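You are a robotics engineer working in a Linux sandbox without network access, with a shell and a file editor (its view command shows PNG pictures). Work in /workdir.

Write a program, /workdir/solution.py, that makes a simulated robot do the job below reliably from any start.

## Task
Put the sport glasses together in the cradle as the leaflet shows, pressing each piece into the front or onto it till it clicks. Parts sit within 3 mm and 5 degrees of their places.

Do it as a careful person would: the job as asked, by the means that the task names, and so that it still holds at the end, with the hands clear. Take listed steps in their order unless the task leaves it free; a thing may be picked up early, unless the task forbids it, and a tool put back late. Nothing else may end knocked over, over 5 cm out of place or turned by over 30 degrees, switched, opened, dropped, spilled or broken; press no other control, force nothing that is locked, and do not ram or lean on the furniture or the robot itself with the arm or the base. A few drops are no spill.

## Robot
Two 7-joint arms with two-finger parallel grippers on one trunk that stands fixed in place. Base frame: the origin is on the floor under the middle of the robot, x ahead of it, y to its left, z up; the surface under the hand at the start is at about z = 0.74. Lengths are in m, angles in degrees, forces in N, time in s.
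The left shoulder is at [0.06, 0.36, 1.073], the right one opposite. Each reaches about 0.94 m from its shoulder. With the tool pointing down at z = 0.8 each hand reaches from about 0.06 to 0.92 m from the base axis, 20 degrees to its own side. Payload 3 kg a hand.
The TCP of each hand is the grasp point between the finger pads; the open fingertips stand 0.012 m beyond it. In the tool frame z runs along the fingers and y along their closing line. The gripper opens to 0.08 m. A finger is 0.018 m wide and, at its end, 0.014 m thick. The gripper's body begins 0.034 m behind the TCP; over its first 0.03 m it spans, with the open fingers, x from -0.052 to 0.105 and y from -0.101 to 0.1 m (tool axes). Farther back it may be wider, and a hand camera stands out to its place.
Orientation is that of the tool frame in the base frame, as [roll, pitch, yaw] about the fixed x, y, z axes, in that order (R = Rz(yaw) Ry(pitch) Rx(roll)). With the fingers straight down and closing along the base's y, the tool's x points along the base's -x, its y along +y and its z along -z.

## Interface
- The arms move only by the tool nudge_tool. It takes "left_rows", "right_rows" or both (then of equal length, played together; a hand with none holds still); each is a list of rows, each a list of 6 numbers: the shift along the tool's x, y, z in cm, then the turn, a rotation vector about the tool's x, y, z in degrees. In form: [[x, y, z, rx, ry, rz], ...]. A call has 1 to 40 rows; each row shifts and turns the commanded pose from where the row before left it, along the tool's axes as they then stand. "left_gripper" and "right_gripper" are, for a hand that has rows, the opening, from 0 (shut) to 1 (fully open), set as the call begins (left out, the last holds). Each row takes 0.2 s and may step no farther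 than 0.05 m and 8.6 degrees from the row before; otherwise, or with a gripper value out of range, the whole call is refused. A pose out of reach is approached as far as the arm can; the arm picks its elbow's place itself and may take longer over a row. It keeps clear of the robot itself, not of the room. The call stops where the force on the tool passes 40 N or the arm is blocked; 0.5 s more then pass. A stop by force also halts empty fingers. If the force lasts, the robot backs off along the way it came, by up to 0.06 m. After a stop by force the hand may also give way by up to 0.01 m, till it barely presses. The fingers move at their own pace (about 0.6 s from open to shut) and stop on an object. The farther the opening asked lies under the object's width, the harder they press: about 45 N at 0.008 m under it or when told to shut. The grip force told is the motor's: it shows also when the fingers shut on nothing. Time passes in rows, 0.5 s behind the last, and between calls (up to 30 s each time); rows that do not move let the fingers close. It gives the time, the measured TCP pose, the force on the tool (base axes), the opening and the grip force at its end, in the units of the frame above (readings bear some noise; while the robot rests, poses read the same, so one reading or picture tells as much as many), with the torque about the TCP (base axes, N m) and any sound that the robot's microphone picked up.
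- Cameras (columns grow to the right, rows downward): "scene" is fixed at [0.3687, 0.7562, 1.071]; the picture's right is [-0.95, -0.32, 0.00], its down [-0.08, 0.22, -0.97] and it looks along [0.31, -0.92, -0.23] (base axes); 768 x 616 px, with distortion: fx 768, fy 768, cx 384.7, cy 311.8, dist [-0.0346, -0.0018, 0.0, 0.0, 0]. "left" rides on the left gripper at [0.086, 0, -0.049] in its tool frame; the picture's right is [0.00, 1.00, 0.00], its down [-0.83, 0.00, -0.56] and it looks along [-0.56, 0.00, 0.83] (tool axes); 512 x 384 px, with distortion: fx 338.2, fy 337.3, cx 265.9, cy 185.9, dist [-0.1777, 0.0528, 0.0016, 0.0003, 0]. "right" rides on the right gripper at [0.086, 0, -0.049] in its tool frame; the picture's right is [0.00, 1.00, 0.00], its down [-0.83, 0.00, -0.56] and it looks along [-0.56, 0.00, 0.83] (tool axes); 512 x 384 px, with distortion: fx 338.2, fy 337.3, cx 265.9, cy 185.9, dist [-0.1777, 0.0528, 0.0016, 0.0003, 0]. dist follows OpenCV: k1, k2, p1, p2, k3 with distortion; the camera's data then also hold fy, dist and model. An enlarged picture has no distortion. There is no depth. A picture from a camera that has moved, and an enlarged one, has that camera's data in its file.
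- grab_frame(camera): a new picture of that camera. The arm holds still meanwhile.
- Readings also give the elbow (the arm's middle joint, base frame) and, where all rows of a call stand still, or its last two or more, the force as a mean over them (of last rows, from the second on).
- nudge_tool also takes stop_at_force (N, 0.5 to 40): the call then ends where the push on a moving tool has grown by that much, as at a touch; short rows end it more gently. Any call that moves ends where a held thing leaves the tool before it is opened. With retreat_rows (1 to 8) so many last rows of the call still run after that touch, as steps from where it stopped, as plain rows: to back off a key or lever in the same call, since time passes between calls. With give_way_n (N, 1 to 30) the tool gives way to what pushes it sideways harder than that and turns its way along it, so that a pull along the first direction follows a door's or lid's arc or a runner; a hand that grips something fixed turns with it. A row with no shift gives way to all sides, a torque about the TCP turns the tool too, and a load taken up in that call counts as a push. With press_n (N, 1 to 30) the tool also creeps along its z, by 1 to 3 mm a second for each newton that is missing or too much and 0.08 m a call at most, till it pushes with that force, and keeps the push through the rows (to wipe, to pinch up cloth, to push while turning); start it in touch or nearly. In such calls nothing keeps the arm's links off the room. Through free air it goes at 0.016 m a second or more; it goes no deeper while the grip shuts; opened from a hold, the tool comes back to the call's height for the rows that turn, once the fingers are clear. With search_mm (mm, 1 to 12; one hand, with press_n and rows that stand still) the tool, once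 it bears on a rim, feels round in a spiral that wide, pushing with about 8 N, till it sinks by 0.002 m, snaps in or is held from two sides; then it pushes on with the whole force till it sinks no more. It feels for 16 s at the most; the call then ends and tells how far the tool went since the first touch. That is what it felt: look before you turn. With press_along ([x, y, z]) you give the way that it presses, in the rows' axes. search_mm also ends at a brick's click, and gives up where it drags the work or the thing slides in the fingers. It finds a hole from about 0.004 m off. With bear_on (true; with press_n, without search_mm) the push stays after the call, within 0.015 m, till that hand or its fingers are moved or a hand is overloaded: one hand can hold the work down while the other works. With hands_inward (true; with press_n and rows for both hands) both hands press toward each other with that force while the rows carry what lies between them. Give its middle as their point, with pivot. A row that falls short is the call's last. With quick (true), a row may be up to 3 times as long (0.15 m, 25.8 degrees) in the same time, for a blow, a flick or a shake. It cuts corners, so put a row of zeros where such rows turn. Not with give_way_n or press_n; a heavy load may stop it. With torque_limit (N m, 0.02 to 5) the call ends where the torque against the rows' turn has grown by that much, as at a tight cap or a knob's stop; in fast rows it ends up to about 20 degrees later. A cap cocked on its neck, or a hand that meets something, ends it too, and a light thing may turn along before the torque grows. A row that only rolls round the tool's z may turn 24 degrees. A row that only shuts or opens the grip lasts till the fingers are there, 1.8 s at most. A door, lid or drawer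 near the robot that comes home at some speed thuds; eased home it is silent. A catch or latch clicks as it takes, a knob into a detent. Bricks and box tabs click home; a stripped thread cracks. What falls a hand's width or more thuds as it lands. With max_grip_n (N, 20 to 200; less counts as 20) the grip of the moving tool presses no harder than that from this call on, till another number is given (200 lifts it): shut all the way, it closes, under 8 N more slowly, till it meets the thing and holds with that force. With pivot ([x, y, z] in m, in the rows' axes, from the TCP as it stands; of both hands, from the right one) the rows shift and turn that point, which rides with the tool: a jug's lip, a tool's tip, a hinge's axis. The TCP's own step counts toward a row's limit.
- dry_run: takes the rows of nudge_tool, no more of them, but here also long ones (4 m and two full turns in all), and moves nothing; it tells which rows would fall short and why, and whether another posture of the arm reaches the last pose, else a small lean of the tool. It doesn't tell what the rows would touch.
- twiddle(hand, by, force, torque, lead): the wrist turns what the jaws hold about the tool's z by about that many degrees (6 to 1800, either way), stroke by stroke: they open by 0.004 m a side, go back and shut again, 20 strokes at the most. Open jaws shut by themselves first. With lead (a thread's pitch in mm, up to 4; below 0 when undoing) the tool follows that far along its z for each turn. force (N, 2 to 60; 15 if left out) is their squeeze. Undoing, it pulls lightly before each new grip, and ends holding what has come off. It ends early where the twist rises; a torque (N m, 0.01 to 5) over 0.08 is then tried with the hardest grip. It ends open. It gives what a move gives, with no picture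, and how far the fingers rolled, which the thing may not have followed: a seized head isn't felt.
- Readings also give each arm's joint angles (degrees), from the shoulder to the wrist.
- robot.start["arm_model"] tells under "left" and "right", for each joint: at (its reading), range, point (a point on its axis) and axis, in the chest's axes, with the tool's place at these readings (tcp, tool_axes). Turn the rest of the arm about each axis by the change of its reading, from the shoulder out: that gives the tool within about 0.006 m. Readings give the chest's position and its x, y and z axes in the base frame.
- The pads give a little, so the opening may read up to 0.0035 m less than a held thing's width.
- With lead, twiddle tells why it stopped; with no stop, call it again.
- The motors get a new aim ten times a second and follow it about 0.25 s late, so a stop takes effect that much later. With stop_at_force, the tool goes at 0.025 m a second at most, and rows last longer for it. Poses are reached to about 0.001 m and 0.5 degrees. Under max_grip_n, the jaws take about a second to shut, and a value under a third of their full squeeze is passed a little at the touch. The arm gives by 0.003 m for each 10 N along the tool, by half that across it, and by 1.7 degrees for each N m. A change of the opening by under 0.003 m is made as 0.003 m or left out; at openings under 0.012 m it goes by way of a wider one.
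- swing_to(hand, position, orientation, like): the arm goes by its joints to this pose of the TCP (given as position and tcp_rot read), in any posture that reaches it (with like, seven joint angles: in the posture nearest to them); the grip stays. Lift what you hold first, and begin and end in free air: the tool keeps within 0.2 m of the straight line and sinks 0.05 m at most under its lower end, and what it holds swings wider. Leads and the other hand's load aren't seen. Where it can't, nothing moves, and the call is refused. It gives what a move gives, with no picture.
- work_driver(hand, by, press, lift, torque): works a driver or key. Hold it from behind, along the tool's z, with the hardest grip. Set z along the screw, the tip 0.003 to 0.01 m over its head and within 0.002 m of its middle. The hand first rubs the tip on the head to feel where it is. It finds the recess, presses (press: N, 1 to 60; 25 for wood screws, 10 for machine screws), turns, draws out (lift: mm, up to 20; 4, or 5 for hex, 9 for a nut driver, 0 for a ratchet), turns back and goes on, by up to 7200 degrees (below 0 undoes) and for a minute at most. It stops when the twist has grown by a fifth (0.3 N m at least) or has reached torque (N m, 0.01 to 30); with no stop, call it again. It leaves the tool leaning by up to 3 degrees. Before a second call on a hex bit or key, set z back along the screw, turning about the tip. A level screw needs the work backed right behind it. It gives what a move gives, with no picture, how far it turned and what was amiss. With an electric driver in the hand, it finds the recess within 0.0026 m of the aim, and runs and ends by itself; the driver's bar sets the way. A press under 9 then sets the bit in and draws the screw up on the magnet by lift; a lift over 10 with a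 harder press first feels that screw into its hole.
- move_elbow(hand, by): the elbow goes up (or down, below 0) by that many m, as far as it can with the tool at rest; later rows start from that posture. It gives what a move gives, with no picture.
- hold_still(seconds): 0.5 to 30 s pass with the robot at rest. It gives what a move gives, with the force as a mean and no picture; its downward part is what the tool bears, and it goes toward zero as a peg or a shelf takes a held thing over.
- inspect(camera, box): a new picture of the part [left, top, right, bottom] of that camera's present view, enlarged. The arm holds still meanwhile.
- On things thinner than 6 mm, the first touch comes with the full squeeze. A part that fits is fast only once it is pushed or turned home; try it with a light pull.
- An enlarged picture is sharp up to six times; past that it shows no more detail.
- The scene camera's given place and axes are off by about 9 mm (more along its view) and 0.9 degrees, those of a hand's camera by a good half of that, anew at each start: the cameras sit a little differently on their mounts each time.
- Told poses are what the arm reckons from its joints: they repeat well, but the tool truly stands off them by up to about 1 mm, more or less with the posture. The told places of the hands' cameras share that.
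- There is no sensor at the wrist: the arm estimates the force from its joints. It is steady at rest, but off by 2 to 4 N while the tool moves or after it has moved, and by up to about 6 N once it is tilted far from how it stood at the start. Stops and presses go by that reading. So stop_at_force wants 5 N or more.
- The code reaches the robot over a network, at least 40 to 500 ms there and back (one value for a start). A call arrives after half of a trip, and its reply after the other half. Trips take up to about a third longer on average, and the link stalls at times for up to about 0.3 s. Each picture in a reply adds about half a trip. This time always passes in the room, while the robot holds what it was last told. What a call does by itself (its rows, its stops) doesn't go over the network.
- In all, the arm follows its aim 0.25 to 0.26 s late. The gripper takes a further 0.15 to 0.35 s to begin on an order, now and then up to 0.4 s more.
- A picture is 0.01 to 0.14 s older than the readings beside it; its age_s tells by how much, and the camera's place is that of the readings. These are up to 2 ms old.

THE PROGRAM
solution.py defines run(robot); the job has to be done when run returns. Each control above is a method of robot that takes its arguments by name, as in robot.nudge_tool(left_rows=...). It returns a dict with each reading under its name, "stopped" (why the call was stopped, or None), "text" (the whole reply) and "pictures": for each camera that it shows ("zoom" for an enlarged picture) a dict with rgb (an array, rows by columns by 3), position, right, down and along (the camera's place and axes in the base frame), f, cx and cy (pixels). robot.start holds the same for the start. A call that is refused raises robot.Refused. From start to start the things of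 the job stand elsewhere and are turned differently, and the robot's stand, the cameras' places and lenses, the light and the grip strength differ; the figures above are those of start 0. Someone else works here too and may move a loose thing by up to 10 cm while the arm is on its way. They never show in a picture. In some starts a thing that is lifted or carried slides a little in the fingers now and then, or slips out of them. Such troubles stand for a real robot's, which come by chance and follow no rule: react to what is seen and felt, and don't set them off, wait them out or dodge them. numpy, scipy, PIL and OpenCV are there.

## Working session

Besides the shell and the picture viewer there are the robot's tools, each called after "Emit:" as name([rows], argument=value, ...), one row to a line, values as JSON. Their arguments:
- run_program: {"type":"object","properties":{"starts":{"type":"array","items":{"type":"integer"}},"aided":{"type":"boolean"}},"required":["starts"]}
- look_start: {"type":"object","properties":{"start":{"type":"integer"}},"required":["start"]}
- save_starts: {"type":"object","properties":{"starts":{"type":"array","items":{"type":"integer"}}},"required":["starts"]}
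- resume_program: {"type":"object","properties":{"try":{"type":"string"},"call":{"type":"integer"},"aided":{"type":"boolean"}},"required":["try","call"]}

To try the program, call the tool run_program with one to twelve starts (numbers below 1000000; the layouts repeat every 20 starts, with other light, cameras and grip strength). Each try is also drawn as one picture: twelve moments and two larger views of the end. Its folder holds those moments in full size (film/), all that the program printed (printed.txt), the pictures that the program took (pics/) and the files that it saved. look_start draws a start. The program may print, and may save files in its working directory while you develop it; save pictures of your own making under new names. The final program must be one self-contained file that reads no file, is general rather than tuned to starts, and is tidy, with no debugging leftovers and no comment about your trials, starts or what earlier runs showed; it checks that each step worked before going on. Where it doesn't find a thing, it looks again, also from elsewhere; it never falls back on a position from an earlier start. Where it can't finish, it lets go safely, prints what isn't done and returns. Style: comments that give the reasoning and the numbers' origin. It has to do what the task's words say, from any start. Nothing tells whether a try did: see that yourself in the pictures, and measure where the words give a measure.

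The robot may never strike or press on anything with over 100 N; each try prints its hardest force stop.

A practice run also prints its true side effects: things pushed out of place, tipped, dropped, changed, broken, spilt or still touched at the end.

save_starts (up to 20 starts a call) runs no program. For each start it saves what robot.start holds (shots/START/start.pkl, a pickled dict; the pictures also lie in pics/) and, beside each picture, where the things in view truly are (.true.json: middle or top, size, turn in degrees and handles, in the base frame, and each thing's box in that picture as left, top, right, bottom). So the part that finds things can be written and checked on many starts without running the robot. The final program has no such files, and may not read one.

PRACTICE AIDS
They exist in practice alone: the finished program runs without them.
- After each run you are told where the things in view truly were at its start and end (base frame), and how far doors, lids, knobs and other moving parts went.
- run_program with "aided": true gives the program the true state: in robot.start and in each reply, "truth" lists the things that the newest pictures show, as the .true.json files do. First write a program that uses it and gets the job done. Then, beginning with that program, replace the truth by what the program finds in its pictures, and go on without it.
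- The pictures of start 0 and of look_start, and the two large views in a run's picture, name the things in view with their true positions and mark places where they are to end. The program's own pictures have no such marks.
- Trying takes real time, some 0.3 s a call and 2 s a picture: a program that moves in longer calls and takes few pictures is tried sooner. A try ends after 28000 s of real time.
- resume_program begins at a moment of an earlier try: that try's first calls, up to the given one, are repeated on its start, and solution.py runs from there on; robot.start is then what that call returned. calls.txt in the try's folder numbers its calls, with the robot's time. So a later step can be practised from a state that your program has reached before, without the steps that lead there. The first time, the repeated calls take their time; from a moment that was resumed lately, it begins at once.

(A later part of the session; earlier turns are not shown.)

View /workdir/v/m.png

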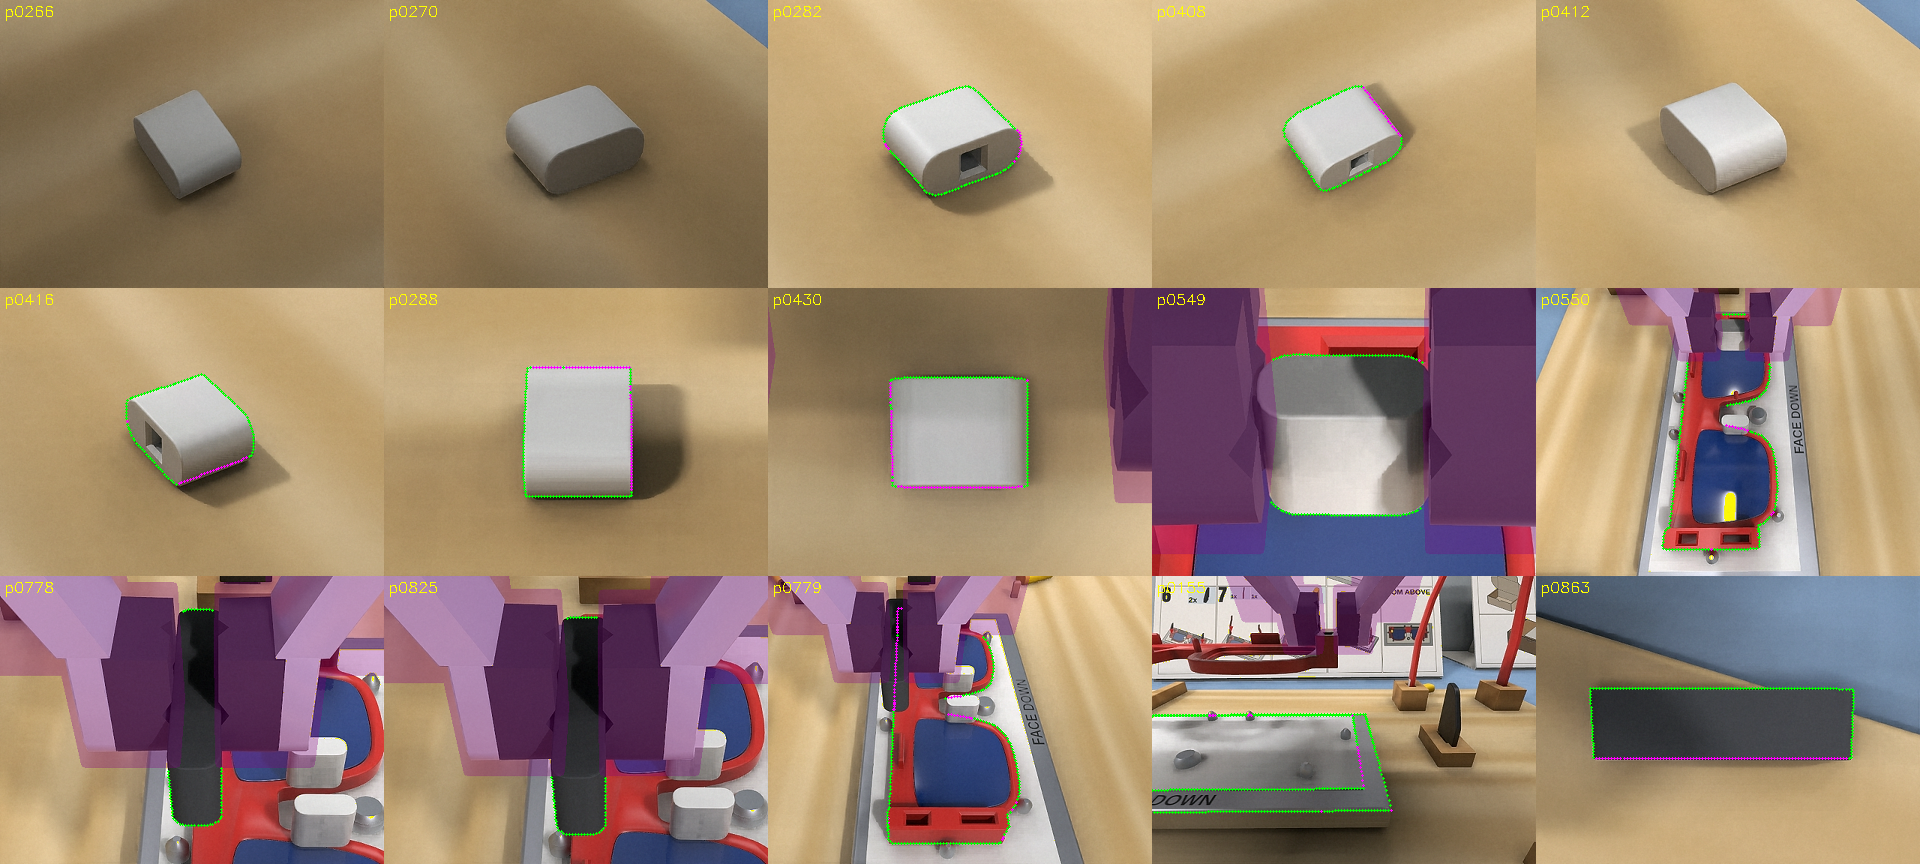

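```bash
cd /workdir/dev && cat mods build.sh && cat core.py room.py
```

```text
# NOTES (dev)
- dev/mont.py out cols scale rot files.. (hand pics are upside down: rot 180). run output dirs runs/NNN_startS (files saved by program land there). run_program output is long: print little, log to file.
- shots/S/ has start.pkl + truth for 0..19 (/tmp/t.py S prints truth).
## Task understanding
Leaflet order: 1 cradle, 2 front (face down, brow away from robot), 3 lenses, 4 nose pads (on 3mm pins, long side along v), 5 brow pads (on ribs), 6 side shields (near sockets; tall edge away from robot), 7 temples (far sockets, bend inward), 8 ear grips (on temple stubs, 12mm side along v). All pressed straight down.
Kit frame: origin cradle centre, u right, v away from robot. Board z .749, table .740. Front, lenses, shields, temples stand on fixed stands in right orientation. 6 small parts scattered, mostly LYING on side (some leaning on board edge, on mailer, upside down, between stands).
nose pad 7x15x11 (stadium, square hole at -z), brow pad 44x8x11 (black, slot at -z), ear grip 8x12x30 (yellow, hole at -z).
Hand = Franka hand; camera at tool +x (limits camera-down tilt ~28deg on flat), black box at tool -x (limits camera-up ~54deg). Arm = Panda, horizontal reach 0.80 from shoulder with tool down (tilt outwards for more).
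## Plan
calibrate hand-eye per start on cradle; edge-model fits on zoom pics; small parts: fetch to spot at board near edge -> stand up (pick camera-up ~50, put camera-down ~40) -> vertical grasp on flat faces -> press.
dev/t.py S prints truth. Scatter repeats every 20 starts. Kit layout (mm, u,v): front centre(-172.5,99.5) z.761-.774; lenses (-227.5,-16.4)[goes to u<0 seat],(-142.7,-16.3) z.763-.765; shields bbox centre (142,13.7),(228,13.7) z.751-.792; temples bbox (147.5,93)[goes to u<0],(222.2,93) z.751-.881; board u+-265, v -195..145; cradle 190x90.
core room arm kit parts bench plan job
#!/bin/bash
# build.sh extra... : modules + dbg + extras -> solution.py
cd /workdir; (for m in $(cat dev/mods) dbg "$@"; do cat dev/$m.py; done) > solution.py; python3 -m py_compile solution.py
import copy
import heapq
import itertools
from collections import namedtuple

import cv2
import numpy as np
from scipy.linalg import block_diag
from scipy.spatial.transform import Rotation


# ---------------------------------------------------------------- geometry
# Lengths are in mm and angles in degrees; a pose is a 4 x 4 matrix.

def shift(x=0.0, y=0.0, z=0.0):
    T = np.eye(4)
    T[:3, 3] = x, y, z
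    return T


def turn(x=0.0, y=0.0, z=0.0):
    """The turn by a rotation vector."""
    T = np.eye(4)
    T[:3, :3] = cv2.Rodrigues(np.radians([float(x), float(y), float(z)]))[0]
    return T


def pose_of(position, axes):
    T = shift(*position)
    T[:3, :3] = axes[:3, :3]
    return T


def small(six):
    """A pose from three shifts and three turns."""
    return pose_of(six[:3], turn(*six[3:6]))


def inv(T):
    return pose_of(-T[:3, :3].T @ T[:3, 3], T[:3, :3].T)


def apply(T, points):
    return np.asarray(points, float) @ T[:3, :3].T + T[:3, 3]


def rotvec(T):
    return Rotation.from_matrix(T[:3, :3]).as_rotvec(degrees=True)


def gap(A, B):
    """How far two poses are apart: (mm, degrees)."""
    D = inv(A) @ B
    return np.linalg.norm(D[:3, 3]), np.linalg.norm(rotvec(D))


def raised(T, height):
    return shift(z=height) @ T


def unit(vectors):
    return vectors / (np.linalg.norm(vectors, axis=-1, keepdims=True) + 1e-12)


def heading(direction):
    return np.degrees(np.arctan2(direction[1], direction[0]))


AROUND = np.array([(0, 0, 0)] + [turn(z=yaw)[:3, 0] for yaw in range(0, 360, 60)])     # a point and six round it


def rectangle(x0, x1, y0, y1, z):
    return np.array([[x0, y0, z], [x1, y0, z], [x1, y1, z], [x0, y1, z]], float)


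def block(x0, x1, y0, y1, z0, z1):
    return np.vstack([rectangle(x0, x1, y0, y1, z0), rectangle(x0, x1, y0, y1, z1)])


def rounded_block(size, radius):
    """Corners of a block round its middle, with the edges along z rounded."""
    a, b, c = np.array(size) / 2
    arc = np.radians(np.linspace(0, 90, 7))
    quarter = np.c_[a - radius + radius * np.cos(arc), b - radius + radius * np.sin(arc), c + 0 * arc]
    return np.vstack([quarter * signs for signs in itertools.product((1, -1), repeat=3)])


# ---------------------------------------------------------------- pictures

class View:
    """A picture, with the pose of the tool that took it and the camera's mount on that tool."""

    def __init__(self, picture, tool, mount, white=1.0):
        self.rgb = (picture["rgb"] / white).astype(np.float32)
        self.tool = tool
        self.pose = tool @ mount
        self.focus = np.array([picture["f"], picture.get("fy", picture["f"])], float)
        self.centre = np.array([picture["cx"], picture["cy"]], float)
        self.dist = picture.get("dist")
        self.hidden = np.zeros(self.rgb.shape[:2], np.uint8)
        self.maps = {}

    def project(self, points, pose=None):
        p = apply(inv(self.pose if pose is None else pose), points)
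        xy = p[..., :2] / np.maximum(p[..., 2:], 1.0)
        if self.dist is not None:
            k1, k2, p1, p2, k3 = self.dist
            x, y = xy[..., 0], xy[..., 1]
            r2 = x * x + y * y
            radial = 1 + r2 * (k1 + r2 * (k2 + r2 * k3))
            xy = np.stack([x * radial + 2 * p1 * x * y + p2 * (r2 + 2 * x * x),
                           y * radial + p1 * (r2 + 2 * y * y) + 2 * p2 * x * y], -1)
        return xy * self.focus + self.centre

    def rays(self, pixels):
        """The directions in which pixels of an enlarged picture look."""
        xy = (np.asarray(pixels) - self.centre) / self.focus
        return unit(np.insert(xy, 2, 1, axis=-1)) @ self.pose[:3, :3].T

    def on_level(self, pixels, z):
        """Where they meet a level."""
        rays = self.rays(pixels)
        return self.pose[:3, 3] + rays * (z - self.pose[2, 3]) / np.minimum(rays[..., 2:], -0.01)

    def scale(self, point):
        """Pixels to the mm at a point."""
        return self.focus[0] / apply(inv(self.pose), point)[2]

    def map(self, feature):
        if feature not in self.maps:
            self.maps[feature] = feature(cv2.GaussianBlur(self.rgb, (0, 0), 0.8)).astype(np.float32)
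        return self.maps[feature]

    def hide(self, corners, margin=4):
        """Rule out what lies behind a convex body, such as a finger."""
        hull = cv2.convexHull(np.clip(self.project(corners), -2e4, 2e4).astype(np.int32))
        cv2.fillConvexPoly(self.hidden, hull, 1)
        cv2.polylines(self.hidden, [hull], True, 1, 2 * int(margin) + 1)

    def shows(self, pixels):
        return sample(self.hidden, pixels, outside=1) == 0


def sample(image, pixels, outside=0):
    flat = np.clip(pixels, -2e4, 2e4).astype(np.float32).reshape(len(pixels), -1, 2)
    values = cv2.remap(image, flat, None, cv2.INTER_LINEAR, borderValue=outside)
    return values.reshape(pixels.shape[:-1] + image.shape[2:])


def silhouette(view, T, corners):
    """The loop of a convex body's corners that forms its outline in a view."""
    pixels = view.project(apply(T, corners)).astype(np.float32)
    return corners[cv2.convexHull(pixels, returnPoints=False).ravel()]


def find_edges(view, T, loop, feature, reach, least):
    """Look across a closed loop of the model, up to `reach` pixels either way, for where the
    feature falls outward most steeply. Gives the loop's points, their outward normals in the
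    picture, the pixels found and whether the fall there is at least `least`."""
    ends = np.vstack([loop, loop[:1]])
    pixels = view.project(apply(T, ends))
    steps = np.diff(pixels, axis=0)
    length = np.linalg.norm(steps, axis=1) + 1e-9
    start = np.r_[0, np.cumsum(length)]
    at = np.linspace(0, start[-1], int(np.clip(start[-1] / 4, 8, 500)), endpoint=False) + 1e-6
    side = np.searchsorted(start, at) - 1
    points = ends[side] + (ends[side + 1] - ends[side]) * ((at - start[side]) / length[side])[:, None]
    along = steps[side] / length[side, None]
    clockwise = np.sign(np.sum(pixels[:-1, 0] * pixels[1:, 1] - pixels[1:, 0] * pixels[:-1, 1]))
    normals = clockwise * np.c_[along[:, 1], -along[:, 0]]
    middle = view.project(apply(T, points))

    offsets = np.arange(-np.ceil(reach) - 5, np.ceil(reach) + 5.1, 0.5)
    line = middle[:, None] + normals[:, None] * offsets[:, None]
    profile = np.mean([sample(view.map(feature), line + along[:, None] * k) for k in (-1.5, 0, 1.5)], 0)
    shown = view.shows(line)
    fall = np.where(shown[:, :-6] & shown[:, 6:], profile[:, :-6] - profile[:, 6:], 0)
    # Smooth shading falls beside the spot too, and an edge doesn't.
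    fall = fall[:, 6:-6] - np.minimum(fall[:, :-12], fall[:, 12:]).clip(0)
    offsets = offsets[9:-9]
    best = 1 + np.argmax((fall * (1 - 0.4 * (offsets / offsets[-1]) ** 2))[:, 1:-1], axis=1)
    rows = np.arange(len(best))
    before, peak, after = fall[rows, best - 1], fall[rows, best], fall[rows, best + 1]
    fine = np.clip(0.5 * (after - before) / np.maximum(2 * peak - before - after, 1e-6), -1, 1)
    found = middle + normals * (offsets[best] + 0.5 * fine)[:, None]
    keep = shown[:, len(offsets) // 2 + 3:len(offsets) // 2 + 16].all(1)
    return points[keep], normals[keep], found[keep], peak[keep] >= least


class Outline:
    """The outline of a model made of convex solids, each given by its corners. The feature is
    higher inside it than outside, by at least `least`."""

    def __init__(self, solids, feature, least, weight=1.0, only=None):
        self.solids, self.feature, self.least, self.weight, self.only = solids, feature, least, weight, only

    def mask(self, view, T):
        mask = np.zeros_like(view.hidden)
        for solid in self.solids:
            pixels = np.clip(view.project(apply(T, silhouette(view, T, solid))), -2e4, 2e4)
            cv2.fillConvexPoly(mask, np.round(pixels * 16).astype(np.int32), 1, shift=4)
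        return mask

    def edges(self, view, T, reach):
        found = [find_edges(view, T, silhouette(view, T, solid), self.feature, reach, self.least)
                 for solid in self.solids]
        points, normals, pixels, strong = (np.concatenate(column) for column in zip(*found))
        keep = self.only(points) if self.only else np.ones(len(points), bool)
        if len(self.solids) > 1 and len(points):
            keep &= sample(self.mask(view, T), view.project(apply(T, points)) + 2.5 * normals) == 0
        return points[keep], normals[keep], pixels[keep], strong[keep]


def fit(views, outlines, T, spread, reach, axes=np.eye(4), mount=None, mount_spread=()):
    """Move a model till its outlines lie on the edges in the views. `spread` tells how far off
    the pose may be along and about the axes, `reach` how many mm to look for the edges at
    first. With `mount`, the camera's mount is fitted as well; else all views but the last may
    shift by the arm's stated error. Gives the pose, the share of the outline that lies on an
    edge, and the mount."""
    spreads = np.r_[spread, np.ones(3 * len(views) - 3) if mount is None else mount_spread]
    x = np.zeros(len(spreads))
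    pivot = pose_of(T[:3, 3], axes)
    rest = inv(pivot) @ T

    def unpack(x):
        x = x * spreads
        if mount is None:
            cameras = [shift(*by) @ view.pose for view, by in zip(views, np.r_[x[6:], 0, 0, 0].reshape(-1, 3))]
        else:
            cameras = [view.tool @ mount @ small(x[6:]) for view in views]
        return pivot @ small(x[:6]) @ rest, cameras

    def as_seen(x):
        """Where the model has to be for each view, if the view keeps its told pose."""
        pose, cameras = unpack(x)
        return {view: view.pose @ inv(camera) @ pose for view, camera in zip(views, cameras)}

    def misses(x):
        poses = as_seen(x)
        return np.concatenate([np.sum((view.project(apply(poses[view], points)) - pixels) * normals, axis=1)
                               for view, _, points, normals, pixels, _ in seen])

    reach_px = max(reach * max(view.scale(T[:3, 3]) for view in views), 3.0)
    for radius in [*np.geomspace(reach_px, 3.0, 6), 3.0]:
        seen = [(view, outline.weight, *outline.edges(view, pose, radius))
                for view, pose in as_seen(x).items() for outline in outlines]
        weights = np.concatenate([s[1] * s[5] for s in seen])
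        if np.count_nonzero(weights) < 10:
            return T, 0.0, mount
        for width in (radius / 2, radius / 4, radius / 6):
            miss = misses(x)
            slope = np.column_stack([(misses(x + 1e-3 * e) - miss) * 1e3 for e in np.eye(len(x))])
            # Cauchy weights drop stray edges; neighbouring samples err alike, so each counts a tenth.
            w = weights / (1 + (miss / width) ** 2) ** 2 * 0.1 / width ** 2
            x = x - np.linalg.solve(slope.T @ (slope * w[:, None]) + np.eye(len(x)), slope.T @ (w * miss) + x)
    share = np.mean((np.abs(misses(x)) < 1.5) & (weights > 0))
    return unpack(x)[0], share, None if mount is None else mount @ small((x * spreads)[6:])


# Features: all but the last two are ratios, so they bear shadows and any exposure.

def coolness(c):
    """Low on wood, yellow and red; about zero on grey, black and white; high on blue."""
    return (c[..., 2] - c[..., 0]) / (c.sum(-1) + 20)


def warmth(c):
    return -coolness(c)


def redness(c):
    return (c[..., 0] - 1.6 * c[..., 1] + 0.6 * c[..., 2]) / (c.sum(-1) + 20)


def yellowness(c):
    return (np.minimum(c[..., 0], c[..., 1]) - c[..., 2]) / (c.sum(-1) + 20)


def brightness(c):
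    return np.sqrt(c.mean(-1) / 255)


def darkness(c):
    return -np.log(c.max(-1) + 25)


def whiteness(c):
    return 0.1 * np.log(c.mean(-1) + 10) - np.abs(coolness(c))


def blobs(view, colour, smooth):
    """The patches of a colour that are over `smooth` pixels thick, as contours."""
    mask = (view.map(colour.test) > 0) & (view.hidden == 0)
    kernel = cv2.getStructuringElement(cv2.MORPH_ELLIPSE, (int(smooth) | 1,) * 2)
    mask = cv2.morphologyEx(cv2.medianBlur(mask.astype(np.uint8), 3), cv2.MORPH_OPEN, kernel)
    return [c[:, 0].astype(np.float32) for c in cv2.findContours(mask, cv2.RETR_EXTERNAL, cv2.CHAIN_APPROX_NONE)[0]]


def is_white(c):
    return (np.abs(coolness(c)) < 0.05) & (c.min(-1) > 0.5 * np.median(c.min(-1)))


def is_black(c):
    return (np.abs(coolness(c) - 0.03) < 0.07) & (c.max(-1) < 0.6 * np.median(c.max(-1)))


Colour = namedtuple("Colour", "test feature least")
WHITE = Colour(is_white, whiteness, 0.012)
BLACK = Colour(is_black, darkness, 0.1)
YELLOW = Colour(lambda c: yellowness(c) > 0.18, yellowness, 0.03)
RED = Colour(lambda c: redness(c) > 0.15, redness, 0.05)
BLUE = Colour(lambda c: coolness(c) > 0.21, coolness, 0.04)


def guesses(views, patches, corners, attitudes, count):
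    """The poses, among some attitudes, in which a body best fills its patches of colour. Each
    tangent of a patch spans a plane with the camera, and the body touches all these planes."""
    around = np.radians(np.arange(0, 360, 15))
    outward = np.c_[np.cos(around), np.sin(around)]
    planes, levels, shifts = [], [], []
    for view, patch in zip(views, patches):
        touch = patch[np.argmax(patch @ outward.T, axis=0)]
        normals = unit(np.cross(view.rays(touch), view.rays(touch + outward[:, ::-1] * (1, -1))))
        trust = np.where(normals[:, 2:] > -0.2, 1, 0.2)     # shadow and tint blur the lower side
        planes += list(normals * trust)
        levels += list(normals * trust @ view.pose[:3, 3])
        shifts.append(outward * trust)
    levels = levels - np.array([(plane @ attitudes @ corners.T).max(1) for plane in planes]).T
    places = levels @ np.linalg.pinv(planes).T
    miss, free = levels - places @ np.transpose(planes), block_diag(*shifts)     # a mere shift of a view doesn't count
    cost = np.sqrt(np.abs(miss - miss @ free @ np.linalg.pinv(free)) + 0.1).mean(1)
    for _ in range(count):
        best = np.argmin(cost)
        yield pose_of(places[best], attitudes[best])
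        cost[np.abs(np.sum(attitudes * attitudes[best], axis=1)).min(1) > np.cos(np.radians(15))] = np.inf


# ---------------------------------------------------------------- keeping clear
# Things and hands are stacks of boxes. A box is the matrix that maps the cube -1..1 onto it.

def box(x0, x1, y0, y1, z0, z1):
    half = np.abs([x1 - x0, y1 - y0, z1 - z0]) / 2
    return shift((x0 + x1) / 2, (y0 + y1) / 2, (z0 + z1) / 2) @ np.diag([*half, 1.0])


def mirrored(boxes, axis=0):
    flip = np.eye(4)
    flip[axis, axis] = -1
    return [*boxes, *(flip @ np.array(boxes))]


def clearance(mine, others, shifts=np.zeros((1, 3)), enough=10.0):
    """The least gap between two stacks of boxes, for each of some shifts of the first.
    Two boxes are apart if they are so along a normal of a face or of two edges."""
    A, B = np.asarray(mine), np.asarray(others)
    normals = unit(B[:, :3, :3].swapaxes(1, 2))
    rough = (np.abs(np.einsum("bki,abi->abk", normals, A[:, None, :3, 3] - B[None, :, :3, 3]))
             - np.abs(normals[None] @ A[:, None, :3, :3]).sum(-1) - np.linalg.norm(B[:, :3, :3], axis=1))
    a, b = np.nonzero(rough.max(-1) < enough + np.linalg.norm(shifts, axis=1).max())
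    if not len(a):
        return np.full(len(shifts), enough)
    A, B, theirs = A[a], B[b], normals[b]
    own = unit(A[:, :3, :3].swapaxes(1, 2))
    crossed = np.cross(own[:, :, None], theirs[:, None]).reshape(-1, 9, 3) + 1e-6 * theirs[:, :1]
    normals = np.concatenate([own, theirs, unit(crossed)], axis=1)
    extent = np.abs(normals @ A[:, :3, :3]).sum(-1) + np.abs(normals @ B[:, :3, :3]).sum(-1)
    apart = np.abs(normals @ ((A[:, :3, 3] - B[:, :3, 3])[:, :, None] + shifts.T)) - extent[:, :, None]
    return np.minimum(apart.max(1).min(0), enough)


# The hand in tool axes, as measured by touch and in pictures, with 3 mm of air added: its body in two
# steps, the box behind it, the camera in two steps, the camera's rod and the flange.
HAND = [box(-26, 26, -105, 105, -55, -31), box(-35, 35, -105, 105, -103, -52), box(-55.5, -20, -24, 24, -80, -44),
        box(69, 101, -18, 18, -85, -47.5), box(90, 111, -18, 18, -88, -56), box(20, 80, -10, 10, -112, -60),
        box(-58, 58, -58, 58, -170, -100)]


def fingers(opening):
    inner = opening / 2
    return mirrored([box(-FINGER, FINGER, inner, inner + 15.5, -6, TIP),
                     box(-12, 12, inner + 7, inner + 29, -36, -6)], axis=1)
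```

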